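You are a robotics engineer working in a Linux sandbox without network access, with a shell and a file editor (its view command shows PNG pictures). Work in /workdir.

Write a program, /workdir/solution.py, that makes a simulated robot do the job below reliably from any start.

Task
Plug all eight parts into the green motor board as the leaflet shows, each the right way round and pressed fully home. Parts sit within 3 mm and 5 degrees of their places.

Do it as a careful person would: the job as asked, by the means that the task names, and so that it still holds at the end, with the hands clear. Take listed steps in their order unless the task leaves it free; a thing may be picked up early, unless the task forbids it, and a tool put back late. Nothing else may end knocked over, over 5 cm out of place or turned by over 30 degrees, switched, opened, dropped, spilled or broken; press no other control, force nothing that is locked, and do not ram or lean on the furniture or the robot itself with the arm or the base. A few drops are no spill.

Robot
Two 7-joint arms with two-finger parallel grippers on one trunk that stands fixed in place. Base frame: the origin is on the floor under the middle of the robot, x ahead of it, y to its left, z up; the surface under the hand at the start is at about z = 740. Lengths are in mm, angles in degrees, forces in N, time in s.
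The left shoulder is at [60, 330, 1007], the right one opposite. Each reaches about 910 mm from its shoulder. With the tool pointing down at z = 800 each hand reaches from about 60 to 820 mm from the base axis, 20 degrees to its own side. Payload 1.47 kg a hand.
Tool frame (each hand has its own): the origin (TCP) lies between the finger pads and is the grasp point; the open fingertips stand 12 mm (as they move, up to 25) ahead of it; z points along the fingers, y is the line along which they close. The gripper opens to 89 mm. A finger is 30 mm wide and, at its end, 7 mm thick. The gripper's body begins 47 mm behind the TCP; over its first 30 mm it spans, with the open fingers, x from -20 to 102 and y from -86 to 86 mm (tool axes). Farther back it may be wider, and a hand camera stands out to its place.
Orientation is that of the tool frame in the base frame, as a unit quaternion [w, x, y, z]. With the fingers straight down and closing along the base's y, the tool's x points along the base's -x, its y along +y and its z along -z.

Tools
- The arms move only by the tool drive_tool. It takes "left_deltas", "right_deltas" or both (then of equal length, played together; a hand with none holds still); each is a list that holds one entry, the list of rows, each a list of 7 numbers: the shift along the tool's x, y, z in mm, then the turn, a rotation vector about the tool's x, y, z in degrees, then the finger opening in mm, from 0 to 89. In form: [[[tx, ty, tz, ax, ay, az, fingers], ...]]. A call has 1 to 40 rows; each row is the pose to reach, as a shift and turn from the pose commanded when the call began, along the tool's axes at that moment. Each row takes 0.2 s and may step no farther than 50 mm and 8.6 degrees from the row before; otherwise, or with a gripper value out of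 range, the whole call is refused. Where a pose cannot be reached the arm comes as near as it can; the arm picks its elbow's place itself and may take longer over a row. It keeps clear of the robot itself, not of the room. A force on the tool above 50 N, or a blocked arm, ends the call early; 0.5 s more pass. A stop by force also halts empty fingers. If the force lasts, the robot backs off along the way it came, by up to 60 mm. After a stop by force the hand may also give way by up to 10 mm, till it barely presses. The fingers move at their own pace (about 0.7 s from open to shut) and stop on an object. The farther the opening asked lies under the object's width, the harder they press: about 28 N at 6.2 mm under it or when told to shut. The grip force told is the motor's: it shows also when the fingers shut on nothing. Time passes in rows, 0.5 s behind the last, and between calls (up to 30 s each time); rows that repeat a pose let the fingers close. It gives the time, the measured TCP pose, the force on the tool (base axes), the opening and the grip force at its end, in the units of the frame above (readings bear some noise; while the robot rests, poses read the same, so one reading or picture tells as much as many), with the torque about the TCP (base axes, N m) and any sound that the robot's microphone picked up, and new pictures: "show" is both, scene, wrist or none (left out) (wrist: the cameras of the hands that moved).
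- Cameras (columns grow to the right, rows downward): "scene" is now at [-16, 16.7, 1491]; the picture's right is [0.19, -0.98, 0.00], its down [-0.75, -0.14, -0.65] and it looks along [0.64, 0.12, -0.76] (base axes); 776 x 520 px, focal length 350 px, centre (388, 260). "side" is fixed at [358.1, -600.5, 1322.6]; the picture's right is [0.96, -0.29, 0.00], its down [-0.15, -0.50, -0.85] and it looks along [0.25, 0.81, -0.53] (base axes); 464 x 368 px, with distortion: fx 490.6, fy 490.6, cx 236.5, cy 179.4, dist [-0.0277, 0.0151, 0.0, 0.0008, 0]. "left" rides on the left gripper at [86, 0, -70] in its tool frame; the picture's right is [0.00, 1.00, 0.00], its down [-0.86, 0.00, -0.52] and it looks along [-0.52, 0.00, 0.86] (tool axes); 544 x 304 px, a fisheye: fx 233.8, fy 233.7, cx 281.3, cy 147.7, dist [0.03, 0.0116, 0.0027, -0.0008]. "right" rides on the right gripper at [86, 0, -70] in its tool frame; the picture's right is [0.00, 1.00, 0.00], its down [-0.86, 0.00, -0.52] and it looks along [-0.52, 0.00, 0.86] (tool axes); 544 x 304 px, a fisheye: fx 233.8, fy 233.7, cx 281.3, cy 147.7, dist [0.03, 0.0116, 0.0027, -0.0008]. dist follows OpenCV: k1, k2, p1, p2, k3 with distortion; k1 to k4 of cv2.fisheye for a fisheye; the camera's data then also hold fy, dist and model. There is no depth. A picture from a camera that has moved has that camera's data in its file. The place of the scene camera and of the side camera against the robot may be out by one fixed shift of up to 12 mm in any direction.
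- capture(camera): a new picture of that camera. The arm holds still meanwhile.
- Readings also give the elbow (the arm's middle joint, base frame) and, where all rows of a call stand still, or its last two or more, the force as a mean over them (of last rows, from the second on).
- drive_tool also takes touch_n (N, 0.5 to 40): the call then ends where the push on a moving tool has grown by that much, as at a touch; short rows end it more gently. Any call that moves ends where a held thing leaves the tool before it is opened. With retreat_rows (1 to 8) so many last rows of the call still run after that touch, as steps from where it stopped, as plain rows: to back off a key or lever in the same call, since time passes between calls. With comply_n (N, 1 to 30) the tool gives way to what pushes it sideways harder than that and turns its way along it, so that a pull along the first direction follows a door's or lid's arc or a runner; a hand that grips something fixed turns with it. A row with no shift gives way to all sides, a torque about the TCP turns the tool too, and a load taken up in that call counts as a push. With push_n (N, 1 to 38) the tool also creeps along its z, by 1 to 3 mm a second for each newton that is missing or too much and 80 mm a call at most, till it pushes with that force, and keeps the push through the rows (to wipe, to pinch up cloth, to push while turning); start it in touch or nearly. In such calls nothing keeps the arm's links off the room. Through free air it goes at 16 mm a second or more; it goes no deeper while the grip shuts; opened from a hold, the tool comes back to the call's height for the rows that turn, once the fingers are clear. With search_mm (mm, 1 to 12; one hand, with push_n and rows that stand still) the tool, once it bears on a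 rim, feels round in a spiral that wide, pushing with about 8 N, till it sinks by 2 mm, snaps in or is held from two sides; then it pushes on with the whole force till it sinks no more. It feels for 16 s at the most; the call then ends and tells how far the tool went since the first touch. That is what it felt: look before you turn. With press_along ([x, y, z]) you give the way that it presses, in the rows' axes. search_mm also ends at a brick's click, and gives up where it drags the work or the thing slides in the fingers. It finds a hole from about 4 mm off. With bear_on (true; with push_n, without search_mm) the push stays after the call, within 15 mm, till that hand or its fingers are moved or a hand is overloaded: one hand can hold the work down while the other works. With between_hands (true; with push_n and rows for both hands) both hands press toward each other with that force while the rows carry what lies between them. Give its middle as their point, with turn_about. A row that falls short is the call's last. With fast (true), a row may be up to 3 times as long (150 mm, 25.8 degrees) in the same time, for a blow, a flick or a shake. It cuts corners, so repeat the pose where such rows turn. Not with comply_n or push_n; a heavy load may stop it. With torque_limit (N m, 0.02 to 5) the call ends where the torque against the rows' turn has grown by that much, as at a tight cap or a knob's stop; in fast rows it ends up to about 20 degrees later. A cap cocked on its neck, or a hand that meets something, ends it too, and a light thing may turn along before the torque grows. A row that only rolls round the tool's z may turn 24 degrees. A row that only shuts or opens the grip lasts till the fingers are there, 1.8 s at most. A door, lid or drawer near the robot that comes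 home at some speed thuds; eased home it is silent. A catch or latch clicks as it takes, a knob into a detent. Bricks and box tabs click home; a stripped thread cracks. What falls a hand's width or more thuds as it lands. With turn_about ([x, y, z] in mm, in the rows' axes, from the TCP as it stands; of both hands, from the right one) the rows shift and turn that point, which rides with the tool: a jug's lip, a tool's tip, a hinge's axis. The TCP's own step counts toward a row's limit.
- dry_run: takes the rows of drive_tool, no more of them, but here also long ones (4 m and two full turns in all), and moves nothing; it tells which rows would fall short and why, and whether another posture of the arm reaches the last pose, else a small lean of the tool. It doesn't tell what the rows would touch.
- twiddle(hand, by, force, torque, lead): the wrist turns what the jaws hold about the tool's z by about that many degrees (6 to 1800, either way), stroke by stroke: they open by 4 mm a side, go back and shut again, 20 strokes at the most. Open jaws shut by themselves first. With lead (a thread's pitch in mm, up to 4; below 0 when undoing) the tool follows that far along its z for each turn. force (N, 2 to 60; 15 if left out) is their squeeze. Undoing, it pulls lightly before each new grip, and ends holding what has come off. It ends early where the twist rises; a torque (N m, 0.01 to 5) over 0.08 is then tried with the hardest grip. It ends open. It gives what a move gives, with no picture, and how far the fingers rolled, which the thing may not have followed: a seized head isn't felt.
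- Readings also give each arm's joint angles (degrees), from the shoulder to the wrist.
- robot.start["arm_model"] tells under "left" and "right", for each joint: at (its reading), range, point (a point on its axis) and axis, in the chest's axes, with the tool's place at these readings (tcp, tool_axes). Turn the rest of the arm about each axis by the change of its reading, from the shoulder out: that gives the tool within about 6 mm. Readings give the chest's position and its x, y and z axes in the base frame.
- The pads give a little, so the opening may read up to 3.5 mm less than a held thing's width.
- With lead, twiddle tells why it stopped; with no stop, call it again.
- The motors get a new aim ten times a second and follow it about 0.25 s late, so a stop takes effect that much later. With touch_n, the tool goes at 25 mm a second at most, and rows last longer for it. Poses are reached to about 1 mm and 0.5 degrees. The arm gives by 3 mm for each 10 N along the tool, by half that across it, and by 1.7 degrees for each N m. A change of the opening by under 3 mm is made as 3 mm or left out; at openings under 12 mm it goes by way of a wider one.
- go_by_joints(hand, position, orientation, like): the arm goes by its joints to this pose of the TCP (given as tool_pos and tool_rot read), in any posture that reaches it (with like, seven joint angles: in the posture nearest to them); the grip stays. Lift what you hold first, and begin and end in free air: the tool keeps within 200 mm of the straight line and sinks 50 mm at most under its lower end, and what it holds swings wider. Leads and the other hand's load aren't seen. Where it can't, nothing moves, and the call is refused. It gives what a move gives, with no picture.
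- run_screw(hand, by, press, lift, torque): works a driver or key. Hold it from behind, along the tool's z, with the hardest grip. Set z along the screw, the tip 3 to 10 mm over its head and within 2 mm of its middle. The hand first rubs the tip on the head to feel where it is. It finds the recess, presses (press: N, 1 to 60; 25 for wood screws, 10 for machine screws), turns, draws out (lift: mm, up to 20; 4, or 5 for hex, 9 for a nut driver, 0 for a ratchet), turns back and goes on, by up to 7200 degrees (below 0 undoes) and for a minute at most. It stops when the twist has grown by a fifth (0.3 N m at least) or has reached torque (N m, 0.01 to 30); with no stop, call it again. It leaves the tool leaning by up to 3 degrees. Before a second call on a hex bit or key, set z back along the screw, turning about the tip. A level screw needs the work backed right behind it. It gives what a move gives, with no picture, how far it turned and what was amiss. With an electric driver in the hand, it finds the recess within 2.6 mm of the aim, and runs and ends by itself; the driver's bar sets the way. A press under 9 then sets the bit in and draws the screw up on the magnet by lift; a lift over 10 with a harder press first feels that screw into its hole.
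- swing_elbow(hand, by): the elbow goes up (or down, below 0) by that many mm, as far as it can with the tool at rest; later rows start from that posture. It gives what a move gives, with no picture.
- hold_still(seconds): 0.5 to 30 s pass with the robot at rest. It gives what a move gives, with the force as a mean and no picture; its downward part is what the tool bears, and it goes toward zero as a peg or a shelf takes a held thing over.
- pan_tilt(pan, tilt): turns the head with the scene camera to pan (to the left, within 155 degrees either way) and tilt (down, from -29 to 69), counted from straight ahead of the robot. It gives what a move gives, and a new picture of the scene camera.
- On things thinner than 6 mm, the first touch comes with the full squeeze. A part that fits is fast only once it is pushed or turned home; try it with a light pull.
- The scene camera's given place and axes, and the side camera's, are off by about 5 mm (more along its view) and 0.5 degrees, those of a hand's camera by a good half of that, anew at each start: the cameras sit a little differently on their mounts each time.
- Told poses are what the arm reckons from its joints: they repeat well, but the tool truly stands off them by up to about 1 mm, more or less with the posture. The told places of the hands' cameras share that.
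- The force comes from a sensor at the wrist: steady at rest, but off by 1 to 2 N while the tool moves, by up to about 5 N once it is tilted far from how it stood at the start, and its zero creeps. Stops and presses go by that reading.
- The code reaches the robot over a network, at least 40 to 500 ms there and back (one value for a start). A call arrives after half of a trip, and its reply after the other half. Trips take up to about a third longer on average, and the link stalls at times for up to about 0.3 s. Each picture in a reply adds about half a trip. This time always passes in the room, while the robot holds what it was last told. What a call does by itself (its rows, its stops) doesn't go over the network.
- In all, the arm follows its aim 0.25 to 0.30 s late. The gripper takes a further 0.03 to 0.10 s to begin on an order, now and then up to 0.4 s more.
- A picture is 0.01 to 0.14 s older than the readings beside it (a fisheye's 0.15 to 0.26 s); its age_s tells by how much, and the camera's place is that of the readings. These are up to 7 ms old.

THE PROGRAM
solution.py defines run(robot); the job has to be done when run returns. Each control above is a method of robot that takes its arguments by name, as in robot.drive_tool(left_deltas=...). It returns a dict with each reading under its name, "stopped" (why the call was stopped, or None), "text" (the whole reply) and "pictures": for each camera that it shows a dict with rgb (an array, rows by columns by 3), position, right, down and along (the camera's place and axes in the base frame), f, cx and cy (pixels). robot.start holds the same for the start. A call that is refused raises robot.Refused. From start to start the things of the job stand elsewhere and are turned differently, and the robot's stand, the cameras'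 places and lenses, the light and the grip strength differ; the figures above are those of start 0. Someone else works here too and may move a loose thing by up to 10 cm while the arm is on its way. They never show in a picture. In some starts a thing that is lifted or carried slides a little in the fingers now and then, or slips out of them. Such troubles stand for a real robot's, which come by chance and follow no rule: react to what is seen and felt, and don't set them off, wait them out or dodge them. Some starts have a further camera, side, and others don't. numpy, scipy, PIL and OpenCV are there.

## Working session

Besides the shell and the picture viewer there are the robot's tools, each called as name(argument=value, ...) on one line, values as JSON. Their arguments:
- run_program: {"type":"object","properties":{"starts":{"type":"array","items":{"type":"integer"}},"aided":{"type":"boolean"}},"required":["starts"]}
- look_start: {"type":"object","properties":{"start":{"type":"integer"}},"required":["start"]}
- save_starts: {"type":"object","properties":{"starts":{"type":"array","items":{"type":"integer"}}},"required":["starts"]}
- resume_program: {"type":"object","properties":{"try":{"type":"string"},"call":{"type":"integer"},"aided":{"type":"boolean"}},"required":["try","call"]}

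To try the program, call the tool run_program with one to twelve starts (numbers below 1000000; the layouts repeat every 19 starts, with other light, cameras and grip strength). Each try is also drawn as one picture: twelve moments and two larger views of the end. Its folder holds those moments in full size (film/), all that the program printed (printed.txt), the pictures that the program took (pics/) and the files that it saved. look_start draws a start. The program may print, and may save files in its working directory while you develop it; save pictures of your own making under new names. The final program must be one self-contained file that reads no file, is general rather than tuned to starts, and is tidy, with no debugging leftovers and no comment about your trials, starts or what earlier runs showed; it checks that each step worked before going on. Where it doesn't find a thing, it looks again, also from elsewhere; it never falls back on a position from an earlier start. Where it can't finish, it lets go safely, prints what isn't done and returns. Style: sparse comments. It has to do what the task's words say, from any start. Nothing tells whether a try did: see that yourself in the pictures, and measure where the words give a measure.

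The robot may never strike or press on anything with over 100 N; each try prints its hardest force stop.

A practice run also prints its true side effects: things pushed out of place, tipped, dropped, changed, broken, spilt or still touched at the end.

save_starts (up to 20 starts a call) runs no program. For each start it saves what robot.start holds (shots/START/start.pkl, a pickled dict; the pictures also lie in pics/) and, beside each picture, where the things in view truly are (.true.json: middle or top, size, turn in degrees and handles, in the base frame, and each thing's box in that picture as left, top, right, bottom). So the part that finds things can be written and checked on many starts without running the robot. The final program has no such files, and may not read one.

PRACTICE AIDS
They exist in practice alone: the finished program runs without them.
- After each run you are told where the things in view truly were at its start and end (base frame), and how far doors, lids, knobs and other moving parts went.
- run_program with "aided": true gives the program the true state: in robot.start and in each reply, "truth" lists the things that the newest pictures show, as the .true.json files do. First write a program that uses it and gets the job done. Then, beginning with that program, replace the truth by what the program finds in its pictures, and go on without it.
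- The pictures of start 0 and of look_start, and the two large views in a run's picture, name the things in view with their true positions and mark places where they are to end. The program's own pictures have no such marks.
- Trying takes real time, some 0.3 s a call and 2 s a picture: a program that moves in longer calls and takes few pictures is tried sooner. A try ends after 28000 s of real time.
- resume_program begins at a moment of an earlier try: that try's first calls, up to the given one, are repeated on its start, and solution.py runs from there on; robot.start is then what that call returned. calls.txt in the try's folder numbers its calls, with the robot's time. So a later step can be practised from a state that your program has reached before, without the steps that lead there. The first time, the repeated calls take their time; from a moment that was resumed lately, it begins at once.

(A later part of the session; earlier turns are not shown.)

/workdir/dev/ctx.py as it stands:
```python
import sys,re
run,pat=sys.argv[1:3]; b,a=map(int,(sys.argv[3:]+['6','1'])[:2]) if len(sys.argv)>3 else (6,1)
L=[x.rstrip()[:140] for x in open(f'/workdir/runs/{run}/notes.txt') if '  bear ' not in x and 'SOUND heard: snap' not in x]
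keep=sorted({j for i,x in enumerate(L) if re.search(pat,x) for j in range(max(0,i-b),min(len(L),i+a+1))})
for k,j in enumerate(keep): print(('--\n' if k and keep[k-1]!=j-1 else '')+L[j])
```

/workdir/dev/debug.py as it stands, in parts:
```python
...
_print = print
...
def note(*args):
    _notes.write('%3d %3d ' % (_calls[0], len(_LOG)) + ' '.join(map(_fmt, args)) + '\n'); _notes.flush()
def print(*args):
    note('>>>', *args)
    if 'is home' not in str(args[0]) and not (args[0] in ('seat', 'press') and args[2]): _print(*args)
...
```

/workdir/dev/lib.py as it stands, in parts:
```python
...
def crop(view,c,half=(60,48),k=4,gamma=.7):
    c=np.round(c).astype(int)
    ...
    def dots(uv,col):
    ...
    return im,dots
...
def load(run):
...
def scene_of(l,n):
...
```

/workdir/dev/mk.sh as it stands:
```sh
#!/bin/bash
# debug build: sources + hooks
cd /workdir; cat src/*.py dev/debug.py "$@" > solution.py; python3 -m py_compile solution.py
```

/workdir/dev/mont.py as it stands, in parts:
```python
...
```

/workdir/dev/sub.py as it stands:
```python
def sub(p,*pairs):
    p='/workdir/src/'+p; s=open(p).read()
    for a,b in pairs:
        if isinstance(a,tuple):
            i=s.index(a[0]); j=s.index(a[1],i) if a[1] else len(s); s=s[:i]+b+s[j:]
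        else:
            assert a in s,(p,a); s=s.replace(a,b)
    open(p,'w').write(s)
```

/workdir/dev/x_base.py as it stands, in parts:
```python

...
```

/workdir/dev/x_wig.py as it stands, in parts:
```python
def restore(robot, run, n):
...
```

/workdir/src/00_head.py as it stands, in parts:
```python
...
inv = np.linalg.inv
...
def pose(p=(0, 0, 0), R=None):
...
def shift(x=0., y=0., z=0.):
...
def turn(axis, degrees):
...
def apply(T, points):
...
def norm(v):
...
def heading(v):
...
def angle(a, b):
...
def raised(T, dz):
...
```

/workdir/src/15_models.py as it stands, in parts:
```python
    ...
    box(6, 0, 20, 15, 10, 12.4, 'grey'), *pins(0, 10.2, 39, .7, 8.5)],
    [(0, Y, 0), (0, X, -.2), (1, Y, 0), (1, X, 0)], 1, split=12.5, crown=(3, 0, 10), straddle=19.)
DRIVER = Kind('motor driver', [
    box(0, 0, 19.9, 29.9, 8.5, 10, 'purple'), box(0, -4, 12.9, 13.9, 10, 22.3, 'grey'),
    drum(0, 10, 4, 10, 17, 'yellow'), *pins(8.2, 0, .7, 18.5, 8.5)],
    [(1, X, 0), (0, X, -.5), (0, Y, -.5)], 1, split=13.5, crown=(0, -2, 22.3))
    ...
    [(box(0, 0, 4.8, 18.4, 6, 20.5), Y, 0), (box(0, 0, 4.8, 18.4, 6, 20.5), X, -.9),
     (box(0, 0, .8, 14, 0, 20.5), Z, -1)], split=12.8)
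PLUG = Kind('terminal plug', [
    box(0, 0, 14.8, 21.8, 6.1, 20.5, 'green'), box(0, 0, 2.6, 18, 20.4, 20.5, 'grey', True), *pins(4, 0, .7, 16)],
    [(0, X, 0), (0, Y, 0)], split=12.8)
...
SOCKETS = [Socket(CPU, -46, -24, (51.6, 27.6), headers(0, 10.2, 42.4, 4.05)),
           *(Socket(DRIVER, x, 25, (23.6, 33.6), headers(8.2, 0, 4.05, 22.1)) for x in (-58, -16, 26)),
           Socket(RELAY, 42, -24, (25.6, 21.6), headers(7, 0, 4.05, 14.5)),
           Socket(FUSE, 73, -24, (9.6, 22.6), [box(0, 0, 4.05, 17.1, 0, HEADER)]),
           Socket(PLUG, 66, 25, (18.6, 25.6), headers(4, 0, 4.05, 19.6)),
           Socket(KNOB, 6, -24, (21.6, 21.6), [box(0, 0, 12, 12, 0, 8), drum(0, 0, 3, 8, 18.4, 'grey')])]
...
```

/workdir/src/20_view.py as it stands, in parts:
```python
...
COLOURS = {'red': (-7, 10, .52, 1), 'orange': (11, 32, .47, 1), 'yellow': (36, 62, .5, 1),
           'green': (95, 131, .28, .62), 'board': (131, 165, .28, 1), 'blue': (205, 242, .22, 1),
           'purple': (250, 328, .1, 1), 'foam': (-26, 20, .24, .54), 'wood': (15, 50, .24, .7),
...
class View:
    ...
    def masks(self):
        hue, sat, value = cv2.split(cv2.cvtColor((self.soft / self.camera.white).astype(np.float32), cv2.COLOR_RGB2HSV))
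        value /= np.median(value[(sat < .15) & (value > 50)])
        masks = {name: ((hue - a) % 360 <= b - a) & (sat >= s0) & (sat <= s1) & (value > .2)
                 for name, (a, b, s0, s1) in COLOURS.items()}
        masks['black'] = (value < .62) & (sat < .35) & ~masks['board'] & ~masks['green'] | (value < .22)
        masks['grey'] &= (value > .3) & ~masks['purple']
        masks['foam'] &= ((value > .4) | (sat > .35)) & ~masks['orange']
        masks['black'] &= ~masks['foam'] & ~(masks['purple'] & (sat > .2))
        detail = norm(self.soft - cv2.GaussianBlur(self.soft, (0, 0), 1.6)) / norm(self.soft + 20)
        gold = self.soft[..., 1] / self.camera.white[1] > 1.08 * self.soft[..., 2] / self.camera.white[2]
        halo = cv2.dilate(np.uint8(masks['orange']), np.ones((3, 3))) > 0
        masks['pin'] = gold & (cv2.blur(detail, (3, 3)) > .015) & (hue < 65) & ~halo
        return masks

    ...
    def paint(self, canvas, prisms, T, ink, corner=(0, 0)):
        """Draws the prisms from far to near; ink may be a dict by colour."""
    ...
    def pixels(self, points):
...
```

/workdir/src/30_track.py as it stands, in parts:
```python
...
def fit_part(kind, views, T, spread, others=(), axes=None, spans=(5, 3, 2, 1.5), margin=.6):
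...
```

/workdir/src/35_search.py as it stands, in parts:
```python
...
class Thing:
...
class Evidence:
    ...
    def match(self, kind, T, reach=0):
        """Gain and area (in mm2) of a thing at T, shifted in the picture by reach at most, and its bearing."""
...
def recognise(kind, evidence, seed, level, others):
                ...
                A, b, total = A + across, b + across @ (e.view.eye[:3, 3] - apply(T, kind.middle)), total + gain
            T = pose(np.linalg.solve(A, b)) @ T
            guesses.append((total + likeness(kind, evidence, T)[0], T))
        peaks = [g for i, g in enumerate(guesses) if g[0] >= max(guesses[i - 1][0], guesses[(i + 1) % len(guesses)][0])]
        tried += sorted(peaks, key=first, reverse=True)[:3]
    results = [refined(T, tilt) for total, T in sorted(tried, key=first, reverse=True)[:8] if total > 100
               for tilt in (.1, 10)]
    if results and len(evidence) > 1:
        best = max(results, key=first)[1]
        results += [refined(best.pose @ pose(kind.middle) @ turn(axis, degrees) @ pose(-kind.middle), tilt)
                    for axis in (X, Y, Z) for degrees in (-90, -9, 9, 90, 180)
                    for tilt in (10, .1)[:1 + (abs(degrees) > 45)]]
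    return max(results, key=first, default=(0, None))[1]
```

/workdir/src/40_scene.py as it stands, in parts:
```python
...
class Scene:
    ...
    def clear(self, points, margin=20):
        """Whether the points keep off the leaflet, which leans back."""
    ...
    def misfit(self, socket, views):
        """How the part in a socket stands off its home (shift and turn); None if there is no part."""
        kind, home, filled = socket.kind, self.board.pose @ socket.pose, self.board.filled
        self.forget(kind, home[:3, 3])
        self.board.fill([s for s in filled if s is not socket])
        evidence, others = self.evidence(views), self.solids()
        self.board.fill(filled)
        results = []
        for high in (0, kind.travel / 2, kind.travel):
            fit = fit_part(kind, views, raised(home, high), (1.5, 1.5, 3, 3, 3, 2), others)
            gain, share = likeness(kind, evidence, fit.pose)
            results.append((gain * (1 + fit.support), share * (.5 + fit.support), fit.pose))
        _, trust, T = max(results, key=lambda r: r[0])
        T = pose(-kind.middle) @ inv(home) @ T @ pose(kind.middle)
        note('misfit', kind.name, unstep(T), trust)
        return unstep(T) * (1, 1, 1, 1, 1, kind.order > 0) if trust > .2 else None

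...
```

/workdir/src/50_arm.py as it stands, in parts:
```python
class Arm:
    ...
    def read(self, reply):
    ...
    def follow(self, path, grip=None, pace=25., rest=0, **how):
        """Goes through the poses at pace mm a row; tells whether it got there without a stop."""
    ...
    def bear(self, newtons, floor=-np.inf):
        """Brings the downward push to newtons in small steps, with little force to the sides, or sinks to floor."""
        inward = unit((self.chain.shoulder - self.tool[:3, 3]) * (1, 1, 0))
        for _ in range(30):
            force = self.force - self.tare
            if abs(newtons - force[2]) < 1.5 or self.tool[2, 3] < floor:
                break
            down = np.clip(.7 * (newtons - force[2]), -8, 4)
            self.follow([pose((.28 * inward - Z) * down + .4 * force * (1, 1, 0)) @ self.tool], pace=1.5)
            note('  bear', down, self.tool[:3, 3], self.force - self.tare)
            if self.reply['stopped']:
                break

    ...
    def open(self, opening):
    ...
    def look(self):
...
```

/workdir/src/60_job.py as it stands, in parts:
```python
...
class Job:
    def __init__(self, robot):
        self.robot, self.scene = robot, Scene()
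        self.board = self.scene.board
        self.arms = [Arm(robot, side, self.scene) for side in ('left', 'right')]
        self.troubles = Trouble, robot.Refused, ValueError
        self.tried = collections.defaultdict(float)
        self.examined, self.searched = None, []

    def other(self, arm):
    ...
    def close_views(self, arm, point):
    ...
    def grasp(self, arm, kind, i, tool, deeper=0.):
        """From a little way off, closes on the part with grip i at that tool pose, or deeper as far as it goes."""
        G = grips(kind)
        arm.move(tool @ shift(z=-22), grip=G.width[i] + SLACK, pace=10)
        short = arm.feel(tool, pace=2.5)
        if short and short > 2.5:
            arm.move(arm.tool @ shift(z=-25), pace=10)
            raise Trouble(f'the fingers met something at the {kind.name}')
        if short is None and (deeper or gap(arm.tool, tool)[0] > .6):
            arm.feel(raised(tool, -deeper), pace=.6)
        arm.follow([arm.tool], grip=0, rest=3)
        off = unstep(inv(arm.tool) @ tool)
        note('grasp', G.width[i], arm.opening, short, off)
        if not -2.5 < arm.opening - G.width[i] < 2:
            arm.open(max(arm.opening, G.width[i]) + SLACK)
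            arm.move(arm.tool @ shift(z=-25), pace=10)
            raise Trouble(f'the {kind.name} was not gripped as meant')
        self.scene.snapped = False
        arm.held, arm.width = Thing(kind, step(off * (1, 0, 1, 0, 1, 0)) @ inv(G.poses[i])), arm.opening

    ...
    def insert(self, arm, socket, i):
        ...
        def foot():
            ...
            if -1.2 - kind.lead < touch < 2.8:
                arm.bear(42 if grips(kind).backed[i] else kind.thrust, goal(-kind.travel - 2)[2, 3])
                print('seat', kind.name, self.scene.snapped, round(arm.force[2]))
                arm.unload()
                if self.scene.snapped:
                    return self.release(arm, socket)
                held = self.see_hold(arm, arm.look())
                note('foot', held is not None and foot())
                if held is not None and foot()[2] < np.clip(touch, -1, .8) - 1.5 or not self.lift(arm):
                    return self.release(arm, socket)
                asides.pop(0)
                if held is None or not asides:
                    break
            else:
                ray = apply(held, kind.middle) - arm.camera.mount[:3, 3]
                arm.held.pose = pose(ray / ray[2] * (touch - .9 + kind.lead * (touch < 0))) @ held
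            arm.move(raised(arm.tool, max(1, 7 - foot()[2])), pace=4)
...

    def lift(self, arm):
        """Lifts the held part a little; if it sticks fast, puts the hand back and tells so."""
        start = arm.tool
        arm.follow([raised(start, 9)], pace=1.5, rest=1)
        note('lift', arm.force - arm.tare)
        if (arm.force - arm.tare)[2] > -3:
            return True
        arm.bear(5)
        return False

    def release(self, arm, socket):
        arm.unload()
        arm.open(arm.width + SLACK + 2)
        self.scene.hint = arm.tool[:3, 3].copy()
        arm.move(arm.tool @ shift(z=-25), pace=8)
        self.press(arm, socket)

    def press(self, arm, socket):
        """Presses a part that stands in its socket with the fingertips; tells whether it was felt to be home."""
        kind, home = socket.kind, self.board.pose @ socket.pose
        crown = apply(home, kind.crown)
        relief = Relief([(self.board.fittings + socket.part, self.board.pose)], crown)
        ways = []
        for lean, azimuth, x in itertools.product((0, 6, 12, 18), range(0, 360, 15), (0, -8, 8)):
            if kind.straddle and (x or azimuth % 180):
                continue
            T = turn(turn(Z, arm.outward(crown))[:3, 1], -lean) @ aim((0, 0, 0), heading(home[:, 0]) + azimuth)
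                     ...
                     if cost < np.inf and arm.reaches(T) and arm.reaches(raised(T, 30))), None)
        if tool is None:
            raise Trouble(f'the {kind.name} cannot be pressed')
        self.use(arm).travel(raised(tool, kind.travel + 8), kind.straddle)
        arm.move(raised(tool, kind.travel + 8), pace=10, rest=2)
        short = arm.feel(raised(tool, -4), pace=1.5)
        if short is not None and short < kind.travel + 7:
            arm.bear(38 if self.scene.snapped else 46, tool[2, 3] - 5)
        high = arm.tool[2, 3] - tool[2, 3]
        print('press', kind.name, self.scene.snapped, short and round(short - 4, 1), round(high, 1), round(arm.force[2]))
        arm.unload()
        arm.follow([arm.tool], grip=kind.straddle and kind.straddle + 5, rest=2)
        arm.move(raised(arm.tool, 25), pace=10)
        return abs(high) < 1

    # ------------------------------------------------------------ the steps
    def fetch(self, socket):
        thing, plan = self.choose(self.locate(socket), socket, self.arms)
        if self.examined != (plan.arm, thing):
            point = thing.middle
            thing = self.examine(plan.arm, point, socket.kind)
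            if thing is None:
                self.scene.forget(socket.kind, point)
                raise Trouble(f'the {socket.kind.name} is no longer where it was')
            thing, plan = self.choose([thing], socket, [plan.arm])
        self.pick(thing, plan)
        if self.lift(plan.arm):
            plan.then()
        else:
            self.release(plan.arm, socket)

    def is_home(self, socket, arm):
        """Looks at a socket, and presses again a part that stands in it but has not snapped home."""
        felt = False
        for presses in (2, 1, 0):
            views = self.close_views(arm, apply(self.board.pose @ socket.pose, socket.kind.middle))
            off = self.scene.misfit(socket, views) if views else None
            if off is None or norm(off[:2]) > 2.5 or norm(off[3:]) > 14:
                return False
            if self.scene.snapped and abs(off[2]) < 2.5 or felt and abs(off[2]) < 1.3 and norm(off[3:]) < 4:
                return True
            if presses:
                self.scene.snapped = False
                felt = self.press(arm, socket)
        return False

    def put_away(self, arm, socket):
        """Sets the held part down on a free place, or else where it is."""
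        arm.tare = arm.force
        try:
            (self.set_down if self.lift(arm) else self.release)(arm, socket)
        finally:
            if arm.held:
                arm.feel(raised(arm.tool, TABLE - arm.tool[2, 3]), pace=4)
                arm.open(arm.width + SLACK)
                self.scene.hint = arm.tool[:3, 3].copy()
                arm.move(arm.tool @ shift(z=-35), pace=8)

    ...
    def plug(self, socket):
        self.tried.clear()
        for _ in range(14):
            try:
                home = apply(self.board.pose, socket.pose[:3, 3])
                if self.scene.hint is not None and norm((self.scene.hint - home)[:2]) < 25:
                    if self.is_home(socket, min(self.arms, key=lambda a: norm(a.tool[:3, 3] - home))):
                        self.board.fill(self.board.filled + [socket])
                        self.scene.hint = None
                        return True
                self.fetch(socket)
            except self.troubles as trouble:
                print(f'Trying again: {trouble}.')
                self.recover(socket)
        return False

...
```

```bash
cd /workdir; export OMP_NUM_THREADS=1 OPENBLAS_NUM_THREADS=1; awk '$1>=215 && $1<=292' runs/026_start30/notes.txt | grep -v '  bear' | cut -c1-140; awk '$1>=501 && $1<=600' runs/026_start30/notes.txt | grep -v '  bear' | cut -c1-140 | head -32; cat > /tmp/a.py <<'E'
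import sys; sys.path.insert(0,'/workdir/dev')
from lib import *
l=load('026_start30'); ims=[]
for n in (65,66,67,68,69,70,79,97,98,99,100,101):
    v=l[n]; e=v.e; B=e['board']; k=len(e['filled']); T=B@SOCKETS[k].pose; c=apply(T,(0,0,11))
    t=min([t for t in v.truth if t['name']==DRIVER.name],key=lambda t:norm(t['centre']-c))
    print(n,k,apply(inv(T),t['centre']).round(1),t['yaw']-round(heading(B[:,0])),t['tilt'])
    im,dots=crop(v,v.pixels(c),(50,50),3); ims.append(im)
cv2.imwrite('v/a.png',np.vstack([np.hstack(ims[:4]),np.hstack(ims[4:8])]))
E
python3 /tmp/a.py
```

```text
216  46 pick [ 0.2  0.1  0.3  0.1 -0.2 -0.2] 0.82 0.50
220  46 grasp 12.90 12.70 None [ 0.1 -0.4  0.4 -0.1 -0.3  0.4]
221  47     true-in-hand [ 0.1  0.3 -0.6] tilt 0 0
221  47 hold [0.1 0. ] 0.61 80 free [-0.2  0.3 -0.  -2.6 -1.9 -0.1] 0.69 12.70
222  47 lift [-0.4 -0.1 -0.5]
224  47 STOP stopped in row 8 (left hand): the held thing left the tool; the commanded pose is now the measured one
224  47 >>> Trying again: the motor driver slipped out.
232  50 examine left motor driver None
240  54 examine left motor driver ([444.5   2.5 749. ] 179.83 0.99)
240  54 plans ((-inf left insert) (-0.20 left set_down) (0.40 left pass_over) (-inf right insert) (-0.20 right set_down) (0.84 right pass_ov
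241  54 jump left [370. 470. 940.] [-137.   48.  124.  142.  -40.   74.   10.]
248  57 examine right motor driver ([443.9   0.6 749.6] 179.79 0.99)
248  57 plans ((-inf right insert) (-0.20 right set_down) (0.84 right pass_over))
250  58 pick [-0.  -0.  -0.   0.1  0.1 -0.3] 0.75 0.63
254  58 grasp 29.90 30.10 None [-0.2  0.1  0.4 -0.3 -0.2  0.1]
255  59     true-in-hand [-0.1 -0.  -0.1] tilt 180 179
255  59 hold [-1.3  0.6] 0.72 72 free [-1.1  0.2  0.  -7.6  1.7 -0. ] 0.64 30.10
256  59 lift [0.1 0.1 0.1]
262  60     true-in-hand [ 1.5 -0.8  1.1] tilt 90 90
262  60 hold [-2.2 -0.5] 0.64 76 free [ 1.6 -0.4  0.   3.8  2.6 -0.2] 0.75 30.10
268  63 pass [ 1.3 -0.6 -1.4  1.8  0.3  1.2] 0.63 325
271  63 grasp 12.90 13.30 None [ 0.2 -0.  -0.3  0.2  0.4  0.2]
277  64     true-in-hand [-0.4 -0.5 -0.6] tilt 90 88
277  64 hold [-0.4  0.1] 0.55 76 free [-0.3  0.7  0.  -5.8  2.  -0. ] 0.65 13.30
279  65     true-in-hand [-0.  -0.1  0. ] tilt 3 1
279  65 hold [-0.1  0.1] 0.65 90 free [-0.6  0.1 -0.   1.  -5.5 -0. ] 0.66 13.30
281  66     true-in-hand [-0.5  0.5  2.2] tilt 1 0
281  66 hold [-3.2  0.1] 0.55 78 free [ 1.9  0.6  0.  -3.9  0.6 -0.1] 0.71 12.70
283  66 touch [ 0.1 -0.2  0.8]
292  66 >>> seat motor driver False 25
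501  98 misfit motor driver [ 0.3 -0.2  3.3  2.1 -3.6 -1.4] 0.19
507 101 examine left motor driver ([679.7 185.7 776.9] 12.02 0.49)
507 101 plans ((1.42 left insert) (0.86 left set_down) (-inf right insert) (0.05 right set_down))
509 102 pick [-0.  -0.3  0.2 -0.2  0.1  1.5] 0.69 0.51
513 102 grasp 12.90 13.30 None [-0.4  0.9 -0.1  0.3 -0.1  0. ]
514 103     true-in-hand [-0.6  0.7  0.9] tilt 14 12
514 103 hold [0.3 0.4] 0.72 98 free [ 0.2  0.6 -0.  -2.4 -0.4  0.2] 0.73 13.30
515 103 lift [-0.1 -0.1  0. ]
518 104     true-in-hand [ 0. -0. -0.] tilt 4 0
518 104 hold [-0.1  0. ] 0.66 90 free [ 0.   0.4  0.  -3.3 -1.5  0.1] 0.78 13.30
520 105     true-in-hand [-0.3  0.   0.5] tilt 4 0
520 105 hold [-0.1  0. ] 0.65 89 free [ 0.   0.6 -0.  -4.9 -0.2  0.1] 0.77 13.30
524 105 touch [-0.7  0.1  1.9]
532 105 SOUND heard: snap
536 105 STOP stopped in row 2 (left hand): the arm was blocked; the commanded pose is now the measured one
536 105 >>> seat motor driver True 2
550 105 >>> press motor driver True 1.00 -0.20 37
563 108 misfit motor driver [-0.2  0.1  0.5 -1.1  2.3 -0.5] 0.78
563 108 >>> 3: the motor driver is home.
564 108 jump left [370. 470. 940.] [ 20. -32. -41. 144. -22.  63.  -5.]
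573 112 examine right motor driver ([751.6 -73.9 764.9] 0.32 0.72)
573 112 plans ((-inf left insert) (0.42 left set_down) (-2.46 right insert) (0.82 right set_down))
575 113 pick [ 0.3 -0.   0.7 -0.  -0.1  0.1] 0.76 0.55
578 113 grasp 12.90 12.70 None [-0.5 -0.4  0.3  0.  -0.3 -0. ]
579 114     true-in-hand [ 0.2  0.7 -0.8] tilt 0 0
579 114 hold [ 0.3 -0.1] 0.57 67 free [ 0.2 -0.5  0.   2.8 -1.7  0.3] 0.58 12.70
580 114 lift [ 0.3  0.3 -0.5]
594 117 examine left motor driver ([421.  -80.3 753.4] 0.12 0.72)
594 117 plans ((2.04 left insert) (1.05 left set_down) (0.10 right insert) (1.05 right set_down))
596 118 pick [ 0.5 -0.   0.3 -0.2 -0.2  0.5] 0.91 0.61
599 118 grasp 12.90 12.70 None [ 0.1 -0.   0.1  0.3 -0.2  0.3]
600 119     true-in-hand [-0.6  0.5 -0.7] tilt 0 1
65 2 [-0.5 -0.  50.1] -1.0 3
66 2 [ 0.3 -0.2 24.5] 0.0 1
67 2 [ 0.2 -2.5 14.5] 0.0 12
68 2 [-0.2 -1.6 13.5] 0.0 13
69 2 [-0.2 -1.6 13.5] 0.0 13
70 2 [-0.2 -1.6 13.5] 0.0 13
79 2 [-0.5 -1.5 13.2] 0.0 12
97 2 [-0.7 -2.2 14.1] -1.0 14
98 2 [-0.7 -2.2 14.1] -1.0 14
99 2 [-0.3 -2.1 14.2] 0.0 14
100 2 [-0.3 -2.1 14.2] 0.0 14
101 2 [-0.3 -2.1 14.2] 0.0 14
```

View /workdir/v/a.png

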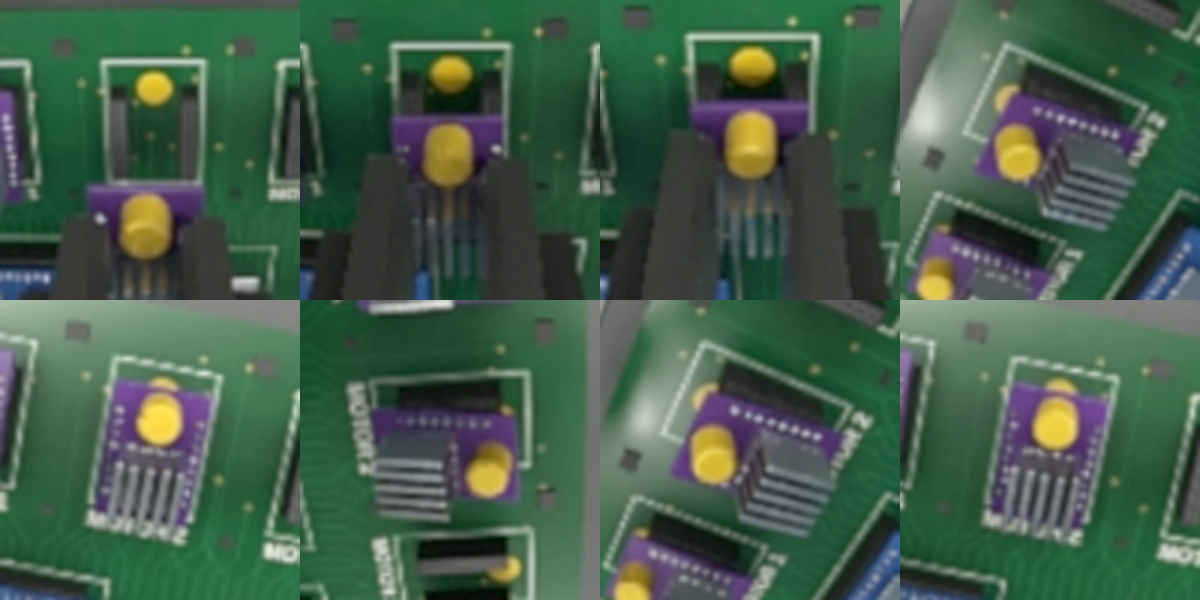

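```bash
cd /workdir; awk '($1>=283 && $1<=296) || ($1>=368 && $1<=388) || ($1>=460 && $1<=478)' runs/026_start30/notes.txt | cut -c1-120; python3 dev/ctx.py 026_start23 'no grip' 3 4; cat > /tmp/a.py <<'E'
import re,glob,numpy as np
out=[]
for f in sorted(glob.glob('/workdir/runs/02[26]*/notes.txt')):
    P=[]
    for line in open(f):
        m=re.match(r'\s*(\d+)\s+\d+\s+bear (\S+) \[(.*?)\] \[(.*?)\]',line)
        if m: P.append(np.array(m[3].split(),float)); continue
        if '>>> seat' in line or '>>> press' in line:
            if len(P)>1:
                d=np.linalg.norm((np.array(P)-P[0])[:,:2],axis=1).max(); out.append((round(d,1),f.split('/')[3],line.split('>>>')[1].strip()))
        if 'SOUND' not in line and 'STOP' not in line: P=[]
out.sort(reverse=True); print(len(out),np.percentile([o[0] for o in out],(50,90,97))); print(*out[:12],sep='\n')
E
python3 /tmp/a.py
```

```text
283  66 touch [ 0.1 -0.2  0.8]
284  66   bear 4.00 [682.5 183.8 809.6] [-0.3  0.1  5.4]
285  66   bear 4.00 [682.4 183.4 808.9] [-1.1  0.3  9.4]
286  66   bear 4.00 [682.1 183.3 808.6] [ 0.4 -0.2 12.3]
287  66   bear 4.00 [682.3 183.5 808. ] [-2.7  0.5 18.1]
288  66   bear 4.00 [681.9 183.6 807.1] [-1.2 -0.3 21. ]
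289  66   bear 3.50 [680.2 184.5 805.2] [-2.1  0.5 22.4]
290  66   bear 2.52 [678.5 184.8 803.3] [-3.4  1.7 24.2]
291  66   bear 1.26 [678.1 185.  803.2] [ 0.5  0.1 23.8]
292  66   bear 1.54 [678.  185.1 803. ] [-0.1  0.1 25.1]
292  66 >>> seat motor driver False 25
293  66   bear -8.00 [678.1 185.  802.9] [ 2.5  0.  14.7]
294  66   bear -8.00 [678.5 184.9 803. ] [1.9 0.2 7.3]
295  66   bear -4.41 [678.8 184.8 803. ] [ 2.4 -0.6  1.9]
296  67     true-in-hand [ 1.4 -0.3 -3.5] tilt 12 0
296  67 hold [ 3.4 -0.2] 0.50 69 free [-1.2 -0.1 -0.  -0.   7.3 -0.2] 0.64 12.70
296  67 foot [ 0.3 -3.8 -2.8]
368  76 misfit motor driver [-0.4 -0.4  1.3  2.2  0.8  0.3] 0.26
374  79 examine left motor driver ([680.  184.3 776. ] 9.96 0.56)
374  79 plans ((1.56 left insert) (0.98 left set_down) (-inf right insert) (-0.12 right set_down))
376  80 pick [ 0.9  0.3 -0.2  0.1 -0.1 -1.5] 0.84 0.26
380  80 grasp 12.90 13.60 None [-0.2 -0.3 -0.2 -0.3  0.1 -0.2]
381  81     true-in-hand [-0.2  0.1  0.6] tilt 12 10
381  81 hold [-0.2  0.1] 0.80 108 free [ 0.1  0.3  0.  -2.4  2.1  0.1] 0.80 13.60
382  81 lift [-1.8 -0.3 -8.7]
383  81   bear 4.00 [678.6 184.  805.1] [ 2.2 -0.5 -6.8]
384  81   bear 4.00 [677.3 184.  803.2] [ 1.8 -0.1 -2.7]
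385  81   bear 4.00 [677.3 184.  803.2] [-0.7  0.9  5.6]
386  81   bear -3.22 [677.3 184.  803.2] [2.4 0.3 1.5]
460  90 misfit motor driver [-0.2 -0.3  3.   4.1  1.   0.3] 0.29
466  93 examine left motor driver ([679.6 185.  775.8] 10.28 0.52)
466  93 plans ((1.48 left insert) (0.87 left set_down) (-inf right insert) (0.07 right set_down))
468  94 pick [ 0.5 -0.   0.   0.5  0.  -0.7] 0.77 0.42
471  94 grasp 12.90 13.30 None [ 0.8 -0.5 -0.   0.1  0.   0.1]
472  95     true-in-hand [-0.5 -0.   0.7] tilt 13 10
472  95 hold [-0.2 -0.3] 0.70 92 free [-0.1  0.5  0.  -5.1  1.1 -0.2] 0.84 13.30
473  95 lift [-0.7  0.6 -9.2]
474  95   bear 4.00 [675.4 187.6 802. ] [ 2.4 -0.6 -7.1]
475  95   bear 4.00 [675.4 187.6 800.6] [3.4 0.1 1.3]
476  95   bear 2.59 [675.5 187.6 800.6] [-1.7  1.   6.8]
477  95   bear -1.26 [675.5 187.6 800.6] [-0.8  0.7  5.4]
478  95   bear -3.08 [675.5 187.6 800.6] [2.6 0.2 1.4]
370  68 misfit relay [ 0.5  0.2  0.5  0.4  2.3 -0.9] 1.25
370  68 >>> 5: the relay is home.
370  68 plans ((-inf left insert) (-inf left set_down) (-inf right insert) (-inf right set_down))
370  68 >>> Trying again: there is no grip for the fuse.
380  72 examine right fuse ([ 620.7 -131.8  754.1] 88.54 0.81)
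380  72 plans ((-inf left insert) (-1.91 left set_down) (-inf right insert) (-1.24 right set_down) (-0.97 right pass_over))
382  73 pick [ 0.1 -0.1  0.2 -0.3  0.1 -0. ] 0.77 0.58
386  73 grasp 18.40 18.70 None [ 0.2 -0.7 -1.1  0.   0.1 -0.3]
309 [1.   2.34 4.7 ]
(np.float64(16.2), '026_start55', 'press motor driver True 0.10 -0.30 3')
(np.float64(14.2), '026_start29', 'press fuse True 0.30 -0.70 4')
(np.float64(12.0), '026_start29', 'press terminal plug True 0.20 0.00 5')
(np.float64(11.5), '026_start51', 'press fuse True -0.90 -1.60 2')
(np.float64(7.3), '026_start28', 'press motor driver True 0.50 0.10 38')
(np.float64(6.5), '026_start30', 'press motor driver False 4.20 2.70 2')
(np.float64(5.9), '026_start25', 'press fuse True -0.30 -0.70 38')
(np.float64(5.6), '026_start21', 'press motor driver True 1.20 -0.20 38')
(np.float64(4.8), '026_start30', 'press terminal plug True 0.10 -0.70 37')
(np.float64(4.7), '026_start30', 'seat motor driver False 25')
(np.float64(4.7), '026_start23', 'press motor driver True 0.10 -0.40 36')
(np.float64(4.3), '026_start55', 'press motor driver True -0.30 -0.70 38')
```

```bash
cd /workdir; sed -i 's/        if m: P.append(np.array(m\[3\].split(),float)); continue/        if m:\n            if P and int(m[1])!=last+1: P=[]\n            last=int(m[1]); P.append(np.array(m[3].split(),float)); continue/' /tmp/a.py; python3 /tmp/a.py; python3 - <<'E'
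base=open('/workdir/dev/x_base.py').read()
open('/workdir/dev/x_wig.py','w').write(base+'''
def run(robot):
    job = restore(robot, '026_start30', 81); arm = job.arms[0]
    e = pickle.load(open('/workdir/runs/026_start30/log.pkl', 'rb'))['log'][80]
    arm.held, arm.width, arm.grip = Thing(DRIVER, e['held'][1]), arm.opening, 0.
    def tell(s):
        arm.look(); t = min([t for t in arm.reply['truth'] if t['name'] == DRIVER.name], key=lambda t: norm(t['centre'] - arm.tool[:3, 3]))
        _print(s, arm.force - arm.tare, arm.tool[:3, 3], t['centre'], t['tilt'], [(t['centre'], t['tilt']) for t in arm.reply['truth'] if t['name'] == 'motor board'])
    start = arm.tool; tell('start')
    arm.follow([raised(start, 9)], pace=1.5, rest=1); tell('lift')
    mid = pose(apply(arm.held.pose, (0, 0, 4)))
    for axis in (Y, X, Z):
        T = arm.tool
        arm.follow([T @ mid @ turn(axis, a) @ inv(mid) for a in (5, 5, -5, -5, 5, 5, -5, -5, 0)]); tell(axis)
''')
E
dev/mk.sh dev/x_wig.py
```

```text
309 [0.9   1.5   2.176]
(np.float64(4.7), '026_start30', 'seat motor driver False 25')
(np.float64(2.8), '026_start30', 'press motor driver False 4.20 2.70 2')
(np.float64(2.8), '026_start29', 'press relay True 4.40 0.60 0')
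(np.float64(2.7), '026_start21', 'seat motor driver True 40')
(np.float64(2.6), '026_start25', 'press processor module True -0.30 -1.40 37')
(np.float64(2.5), '026_start30', 'press processor module True 3.10 -1.40 46')
(np.float64(2.5), '026_start24', 'press processor module True -0.00 -1.00 39')
(np.float64(2.3), '026_start29', 'press processor module True 3.30 -1.00 45')
(np.float64(2.2), '022_start34', 'seat relay True 20')
(np.float64(2.2), '022_start33', 'press relay True 3.60 0.70 2')
(np.float64(2.1), '026_start28', 'seat motor driver False 41')
(np.float64(2.1), '022_start32', 'seat motor driver True 24')
```

resume_program(try="026_start30", call=381, aided=true)

```text
start 30: the program ran to its end; ended at 876 s after 9 calls; force stops 0; side effects: mc driver2 is still touched; picture: runs/027_start30/film.png
truly, at the start (base frame, mm): motor board middle [654.0, 178.0, 759.0], turned -114.0 degrees; processor module middle [647.0, -87.0, 762.0], turned -90.0 degrees; motor driver middle [753.0, -75.0, 763.0], turned -90.0 degrees; motor driver middle [753.0, -130.0, 763.0], turned -90.0 degrees; motor driver middle [753.0, -185.0, 763.0], turned -90.0 degrees; relay middle [711.0, -84.0, 761.0], turned 104.0 degrees; fuse middle [700.0, -130.0, 762.0], turned -90.0 degrees; terminal plug middle [700.0, -185.0, 762.0], turned -90.0 degrees; speed knob middle [663.0, -136.0, 760.0], turned 83.0 degrees; module board middle [695.0, -130.0, 749.0], turned -90.0 degrees
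truly, at the end (base frame, mm): motor board middle [657.0, 178.0, 759.0], turned -115.0 degrees; processor module middle [654.0, 230.0, 770.0], turned -115.0 degrees; motor driver middle [753.0, -75.0, 763.0], turned -90.0 degrees; motor driver middle [682.0, 184.0, 782.0], turned -115.0 degrees; motor driver middle [704.0, 220.0, 771.0], turned -115.0 degrees; relay middle [711.0, -84.0, 761.0], turned 104.0 degrees; fuse middle [700.0, -130.0, 762.0], turned -90.0 degrees; terminal plug middle [700.0, -185.0, 762.0], turned -90.0 degrees; speed knob middle [663.0, -136.0, 760.0], turned 83.0 degrees; controller leaflet middle [959.0, 156.0, 873.0], turned -96.0 degrees; module board middle [695.0, -130.0, 749.0], turned -90.0 degrees
start [0.5 0.1 0. ] [678.8 183.6 801.9] [682.0, 184.0, 773.0] 12 [([654.0, 178.0, 759.0], 0)]
lift [-2.5  0.6 -8.5] [678.7 183.6 808. ] [682.0, 183.0, 780.0] 12 [([654.0, 179.0, 763.0], 4)]
[0. 1. 0.] [-0.6  0.6  0.1] [678.8 183.8 810.7] [682.0, 184.0, 783.0] 12 [([657.0, 178.0, 759.0], 0)]
[1. 0. 0.] [-0.5  0.8 -0.1] [678.7 183.5 811. ] [682.0, 183.0, 783.0] 12 [([657.0, 178.0, 759.0], 0)]
[0. 0. 1.] [-0.6  0.8 -0.2] [678.5 183.8 810.2] [682.0, 184.0, 782.0] 12 [([657.0, 178.0, 759.0], 0)]
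```

```bash
cd /workdir; cat > /tmp/e.py <<'E'
import sys; sys.path.insert(0,'/workdir/dev')
from sub import sub
sub('50_arm.py',("-8, 4)","-8, 4 if force[2] < 20 else 2.5)"),("for _ in range(30):","for _ in range(35):"))
sub('40_scene.py',
 ('''        for high in (0, kind.travel / 2, kind.travel):
            fit = fit_part(kind, views, raised(home, high), (1.5, 1.5, 3, 3, 3, 2), others)
''','''        starts = [shift(z=k * kind.travel) for k in (0, .5, 1)]
        for start in starts + [starts[1] @ turn(axis, 11) for axis in (X, -X, Y, -Y)]:
            fit = fit_part(kind, views, home @ start, (1.5, 1.5, 3, 3, 3, 2), others)
'''),
 ("max(results, key=lambda r: r[0])","max(results, key=first)"))
sub('60_job.py',
 (("                if held is not None and foot()[2] <","            else:\n                ray"),'''                askew = held is not None and norm(foot()[:2]) > 2.8
                entered = held is not None and not askew and foot()[2] < np.clip(touch, -1, .8) - 1.5
                if entered or not self.lift(arm, askew):
                    return self.release(arm, socket)
                asides.pop(0)
                if held is None or askew or not asides:
                    break
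'''),
 (("    def lift(self, arm):","    def release("),'''    def lift(self, arm, askew=False):
        """Lifts the held part a little, rocking it if it is caught askew; if it sticks fast, puts the hand back."""
        def free():
            return (arm.force - arm.tare)[2] > -3

        arm.follow([raised(arm.tool, 9)], pace=1.5, rest=1)
        note('lift', arm.force - arm.tare)
        pivot = pose(arm.held.pose[:3, 3])
        for axis in (Y, X):
            if askew and not free():
                arm.follow([arm.tool @ pivot @ turn(axis, a) @ inv(pivot) for a in (5, 5, -5, -5) * 2 + (0,)])
                note('rock', arm.force - arm.tare)
        if free():
            return True
        arm.bear(5)
        return False

'''),
 ("        if self.lift(plan.arm):","        if self.lift(plan.arm, angle(thing.pose[:3, 2], Z) > 6):"),
 (('''            if off is None or norm(off[:2]) > 2.5 or norm(off[3:]) > 14:''','''            if presses:'''),'''            if off is None or norm(off[:2]) > 2.5 or norm(off[3:]) > (14 if self.scene.snapped else 10):
                return False
            if self.scene.snapped and abs(off[2]) < 2.5 or felt and abs(off[2]) < 1.3 and norm(off[3:]) < 4:
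                return True
'''))
E
python3 /tmp/e.py; export OMP_NUM_THREADS=1 OPENBLAS_NUM_THREADS=1; cat > dev/regm.py <<'E'
from lib import *
import re
res=collections.defaultdict(list)
for run in sys.argv[1:]:
    l=load(run)
    for line in open(f'runs/{run}/notes.txt'):
        m=re.match(r'\s*(\d+)\s+(\d+) misfit',line)
        if not m: continue
        n=int(m[2]); vs=[l[k] for k in (n-2,n-1,n) if l[k].side==l[n].side and not l[k].e['held']]; sc=scene_of(l,n); s=SOCKETS[len(sc.board.filled)]
        sc.board.follow(vs); got=[]; note=lambda *a: got.append(a); off=sc.misfit(s,vs)
        t=min([t for v in vs for t in v.truth if t['name']==s.kind.name],key=lambda t:norm(t['centre']-apply(sc.board.pose,s.pose[:3,3])))
        if off is None or t['tilt']>3 or norm(off[3:])>4 or abs(off[2])>1.2 or norm(off[:2])>1.2: print(run,n,s.kind.name,got[0][2].round(1),round(got[0][3],2),t['tilt'])
        else: res[s.kind.name].append(got[0][3])
print({k:(len(v),round(min(v),2)) for k,v in res.items()})
E
(python3 dev/regm.py 026_start30 026_start21 026_start22 026_start23 026_start24 026_start25 > /tmp/r1.txt 2>&1 &) ; python3 dev/regm.py 026_start26 026_start28 026_start29 026_start51 026_start53 026_start55 021_start6; sleep 15; cat /tmp/r1.txt
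```

```text
Traceback (most recent call last):
  File "/workdir/dev/regm.py", line 13, in <module>
    else: res[s.kind.name].append(got[0][3])
                                  ~~~^^^
IndexError: list index out of rangeTraceback (most recent call last):
  File "/workdir/dev/regm.py", line 13, in <module>
    else: res[s.kind.name].append(got[0][3])
                                  ~~~^^^
IndexError: list index out of range
```

```bash
cd /workdir; export OMP_NUM_THREADS=1 OPENBLAS_NUM_THREADS=1; sed -i 's/^import re/import re,lib/; s/ note=lambda/ lib.note=lambda/' dev/regm.py
python3 dev/regm.py 026_start30 026_start21 026_start22 026_start23 026_start24 026_start25 > /tmp/r1.txt 2>&1 & python3 dev/regm.py 026_start26 026_start28 026_start29 026_start51 026_start53 026_start55 021_start6; wait; cat /tmp/r1.txt
```

```text
026_start55 46 motor driver [ 1.1 -2.4  1.6 11.  -1.4 -3.5] -0.87 107
021_start6 16 processor module [-0.9  0.2  3.8 -1.1  8.9 -0.1] 1.09 9
021_start6 19 processor module [-0.   0.   3.6 -0.7  7.7 -0. ] 1.13 8
{'processor module': (7, np.float64(1.13)), 'motor driver': (21, np.float64(0.64)), 'relay': (7, np.float64(1.25)), 'fuse': (7, np.float64(0.92)), 'terminal plug': (7, np.float64(0.26)), 'speed knob': (7, np.float64(0.8))}
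026_start30 70 motor driver [-0.2 -2.2  2.4 10.8 -0.6 -0.5] 0.5 13
026_start30 73 motor driver [-0.2 -2.1  2.5 10.  -1.3 -0.4] 0.56 12
026_start30 76 motor driver [-0.3 -2.2  2.5  9.3 -0.2 -0.9] 0.54 12
026_start30 84 motor driver [ 0.3 -2.2  2.7 10.7 -4.7  0.5] 0.53 13
026_start30 87 motor driver [ 0.2 -2.2  2.6 10.6 -4.2  0.5] 0.54 13
026_start30 90 motor driver [-0.2 -2.2  2.6 10.2 -0.3 -0.6] 0.56 13
026_start30 98 motor driver [-0.2 -2.5  3.1 12.1 -0.8 -0.6] 0.53 14
026_start23 41 motor driver [ 0.1  0.1  0.9 -0.2 -4.1  0.2] 0.72 0
026_start23 105 speed knob [-0.1  0.   1.2 -0.7  0.2  1.5] 1.05 0
{'processor module': (6, np.float64(1.14)), 'motor driver': (17, np.float64(0.73)), 'relay': (6, np.float64(1.26)), 'fuse': (6, np.float64(0.75)), 'terminal plug': (6, np.float64(0.38)), 'speed knob': (5, np.float64(0.91))}
```

```bash
cd /workdir; grep 'misfit terminal' runs/02[126]*/notes.txt | awk '{print $NF, $1, $2, $3}' | sort -n | head -4; grep -h '>>> press' runs/026*/notes.txt | grep True | awk '{k=$5; a[k]=a[k]" "$(NF-1)} END{for(k in a) print k,a[k]}'
```

```text
0.26 runs/021_start6/notes.txt:428 117 misfit
0.35 runs/022_start1/notes.txt:566 142 misfit
0.36 runs/026_start26/notes.txt:459 89 misfit
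0.38 runs/026_start25/notes.txt:488 89 misfit
processor  -1.30 -0.90 -1.50 -1.00 -1.40 -1.90 -0.50 -1.00 -1.40 -0.70 -1.00 -1.30
terminal  0.20 -0.00 0.40 -0.20 -0.80 0.20 -0.40 0.00 -0.70 -0.80 -0.40 -0.70
relay  -0.10 0.80 0.20 0.40 0.40 0.10 0.70 0.60 0.60 0.40 0.10 0.00
speed  0.00 -0.40 -0.30 0.20 -0.30 -0.20 -0.20 1.30 0.20 -0.20 -0.60 -0.40
motor  -0.50 -0.20 -0.30 -0.20 -0.40 -0.30 -0.60 -0.40 -0.50 -0.50 -0.40 -0.30 -0.30 -0.50 -0.50 -0.50 -0.70 -0.60 0.10 0.10 -0.30 0.00 0.40 0.20 -0.50 -0.20 -0.20 -0.40 -0.30 0.10 -0.60 -0.30 -0.50 -0.40 -0.70 -0.30
fuse  -1.40 -1.70 -1.40 -1.00 -0.70 -1.80 -1.80 -0.70 -1.90 -1.60 -1.10 -1.60
```

```bash
cd /workdir; export OMP_NUM_THREADS=1 OPENBLAS_NUM_THREADS=1; cat > /tmp/a.py <<'E'
import sys; sys.path.insert(0,'/workdir/dev')
from lib import *
rows=[]
for run,n in (('021_start6',117),('022_start1',142),('026_start26',89)):
    l=load(run); row=[]
    for k in (n-2,n-1,n):
        v=l[k]; T=l[n].e['board']@SOCKETS[6].pose; c=v.pixels(apply(T,PLUG.middle)); row.append(crop(v,c,(50,40),2)[0])
        d=np.zeros(v.clear.shape,np.uint8); v.paint(d,PLUG.prisms[:1],T,1); r=cv2.erode(d,np.ones((3,3)))>0
        hsv=cv2.cvtColor((v.soft/v.camera.white).astype(np.float32),cv2.COLOR_RGB2HSV); ring=(cv2.dilate(d,np.ones((25,25)))>0)&(d==0)&(hsv[...,1]>.28)&(abs(hsv[...,0]-140)<40)
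        print(run,k,'plug',np.percentile(hsv[r],(15,50,85),axis=0).T.round(2).tolist(),'pcb',np.percentile(hsv[ring],(15,50,85),axis=0).T.round(2).tolist())
        keep=v.rgb; m=np.zeros_like(keep)
        for kk,col in (('black',(0,0,90)),('grey',(150,150,150)),('green',(0,255,0)),('board',(0,110,0))): m[v.masks[kk]]=col
        v.rgb=m; row.append(crop(v,c,(50,40),2)[0]); v.rgb=keep
    rows.append(np.hstack(row))
cv2.imwrite('v/a.png',np.vstack(rows))
E
python3 /tmp/a.py | sed 's/\(\.[0-9][0-9]\)[0-9]*/\1/g'
```

```text
021_start6 115 plug [[126.82, 130.81, 137.67], [0.48, 0.58, 0.64], [43.35, 65.07, 74.19]] pcb [[131.42, 142.7, 149.86], [0.43, 0.77, 0.88], [22.93, 29.49, 37.86]]
021_start6 116 plug [[121.9, 123.98, 127.89], [0.32, 0.48, 0.5], [87.12, 98.45, 105.7]] pcb [[130.89, 137.28, 140.66], [0.51, 0.68, 0.8], [33.71, 40.58, 50.56]]
021_start6 117 plug [[124.5, 128.84, 136.09], [0.36, 0.49, 0.7], [33.92, 81.25, 87.78]] pcb [[127.15, 137.39, 144.1], [0.4, 0.55, 0.68], [16.83, 34.78, 45.47]]
022_start1 140 plug [[127.95, 129.37, 133.48], [0.41, 0.55, 0.64], [42.63, 88.55, 96.05]] pcb [[135.51, 140.94, 146.4], [0.38, 0.64, 0.79], [30.19, 41.2, 61.56]]
022_start1 141 plug [[125.52, 126.42, 128.36], [0.33, 0.47, 0.5], [101.56, 125.65, 135.18]] pcb [[136.2, 140.11, 142.28], [0.45, 0.62, 0.76], [46.86, 54.95, 69.65]]
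022_start1 142 plug [[127.93, 130.34, 135.71], [0.43, 0.53, 0.64], [44.38, 88.67, 98.77]] pcb [[136.9, 141.18, 143.57], [0.45, 0.66, 0.75], [26.06, 41.51, 50.03]]
026_start26 87 plug [[127.67, 129.82, 134.17], [0.45, 0.54, 0.61], [52.44, 91.69, 107.28]] pcb [[139.46, 142.49, 145.45], [0.45, 0.71, 0.77], [39.59, 52.93, 59.98]]
026_start26 88 plug [[125.74, 127.06, 128.98], [0.35, 0.48, 0.51], [121.19, 141.84, 146.89]] pcb [[139.01, 141.95, 143.94], [0.53, 0.65, 0.78], [52.15, 62.07, 72.81]]
026_start26 89 plug [[127.2, 129.42, 135.99], [0.4, 0.52, 0.6], [66.14, 118.15, 129.8]] pcb [[134.35, 141.35, 145.64], [0.41, 0.63, 0.79], [39.04, 54.84, 72.67]]
```

View /workdir/v/a.png

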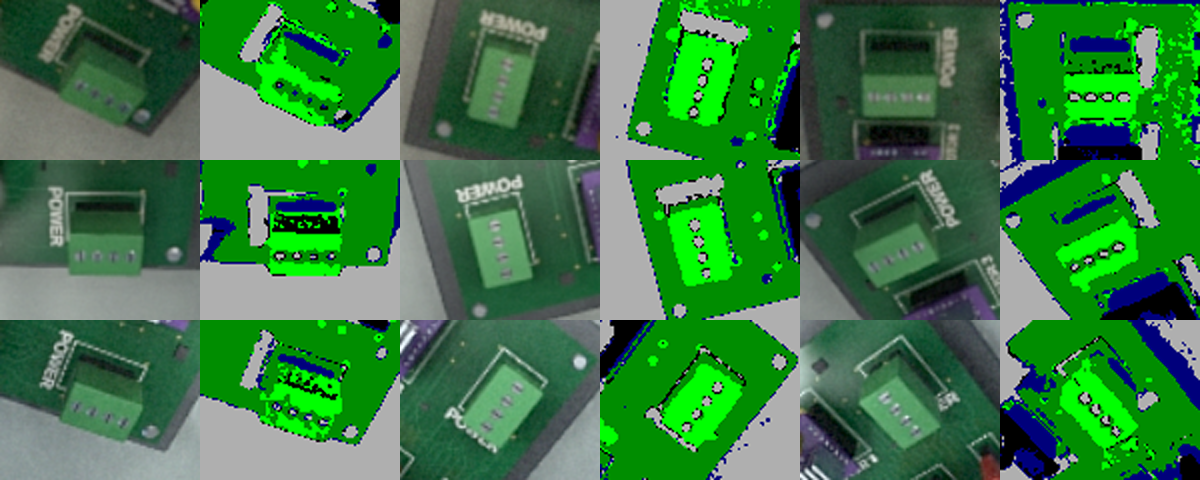

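```bash
cd /workdir; cat > /tmp/e.py <<'E'
import sys; sys.path.insert(0,'/workdir/dev')
from sub import sub
sub('20_view.py',("'green': (95, 131, .28, .62)","'green': (95, 140, .28, .64)"),
 ("        masks['grey'] &=","        masks['board'] &= (hue > 135) | (value < .6)\n        masks['grey'] &="))
sub('60_job.py',
 ("        self.examined, self.searched = None, []\n","        self.examined, self.searched, self.proud = None, [], np.inf\n"),
 ('''with the fingertips; tells whether it was felt to be home."""''','''with the fingertips, and feels how far it stands proud."""'''),
 ("        high = arm.tool[2, 3] - tool[2, 3]\n","        self.proud = arm.tool[2, 3] - tool[2, 3] + kind.give\n"),
 ("round(high, 1)","round(self.proud, 1)"),
 ("        return abs(high) < 1\n",""),
 ("        self.scene.snapped = False\n        arm.held, arm.width","        self.scene.snapped, self.proud = False, np.inf\n        arm.held, arm.width"),
 (("    def is_home(","    def put_away("),'''    def is_home(self, socket, arm):
        """Judges by sound, touch and sight; presses again a part that stands in the socket but isn't home."""
        for presses in (2, 1, 0):
            views = self.close_views(arm, apply(self.board.pose @ socket.pose, socket.kind.middle))
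            off = self.scene.misfit(socket, views) if views else None
            seen = off is not None and norm(off[:2]) < 2.5 and norm(off[3:]) < 10
            if self.scene.snapped and (abs(self.proud) < 1.6 or seen and abs(off[2]) < 1.6):
                return True
            if not seen:
                return False
            if abs(self.proud) < 1 and abs(off[2]) < 1.3 and norm(off[3:]) < 4:
                return True
            if presses:
                self.press(arm, socket)
        return False

'''),
 ("        self.tried.clear()\n","        self.tried.clear()\n        self.scene.snapped, self.proud = False, np.inf\n"),
 ("if self.scene.hint is not None and norm((self.scene.hint - home)[:2]) < 25:","if self.scene.snapped or self.scene.hint is not None and norm((self.scene.hint - home)[:2]) < 25:"))
sub('60_job.py',(" + kind.give",""))
sub('15_models.py',("crown=(3, 0, 10), straddle=19.","crown=(3, 0, 9), straddle=19."),("Z, -1)], split=12.8)","Z, -1)], split=12.8, crown=(0, 0, 19.3))"))
E
python3 /tmp/e.py; export OMP_NUM_THREADS=1 OPENBLAS_NUM_THREADS=1; (python3 dev/regm.py 021_start6 026_start26 026_start25 022_start1;  python3 dev/reg.py 026_start30 026_start21 026_start22 022_start34) > /tmp/r1.txt 2>&1 & python3 dev/reg.py 021_start6 022_start1 026_start29 026_start53 026_start55; wait; cat /tmp/r1.txt
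```

```text
Still running in the background as job /tmp/bash_jobs.1000/9e5a231b5cd6 (pid 2849).
```

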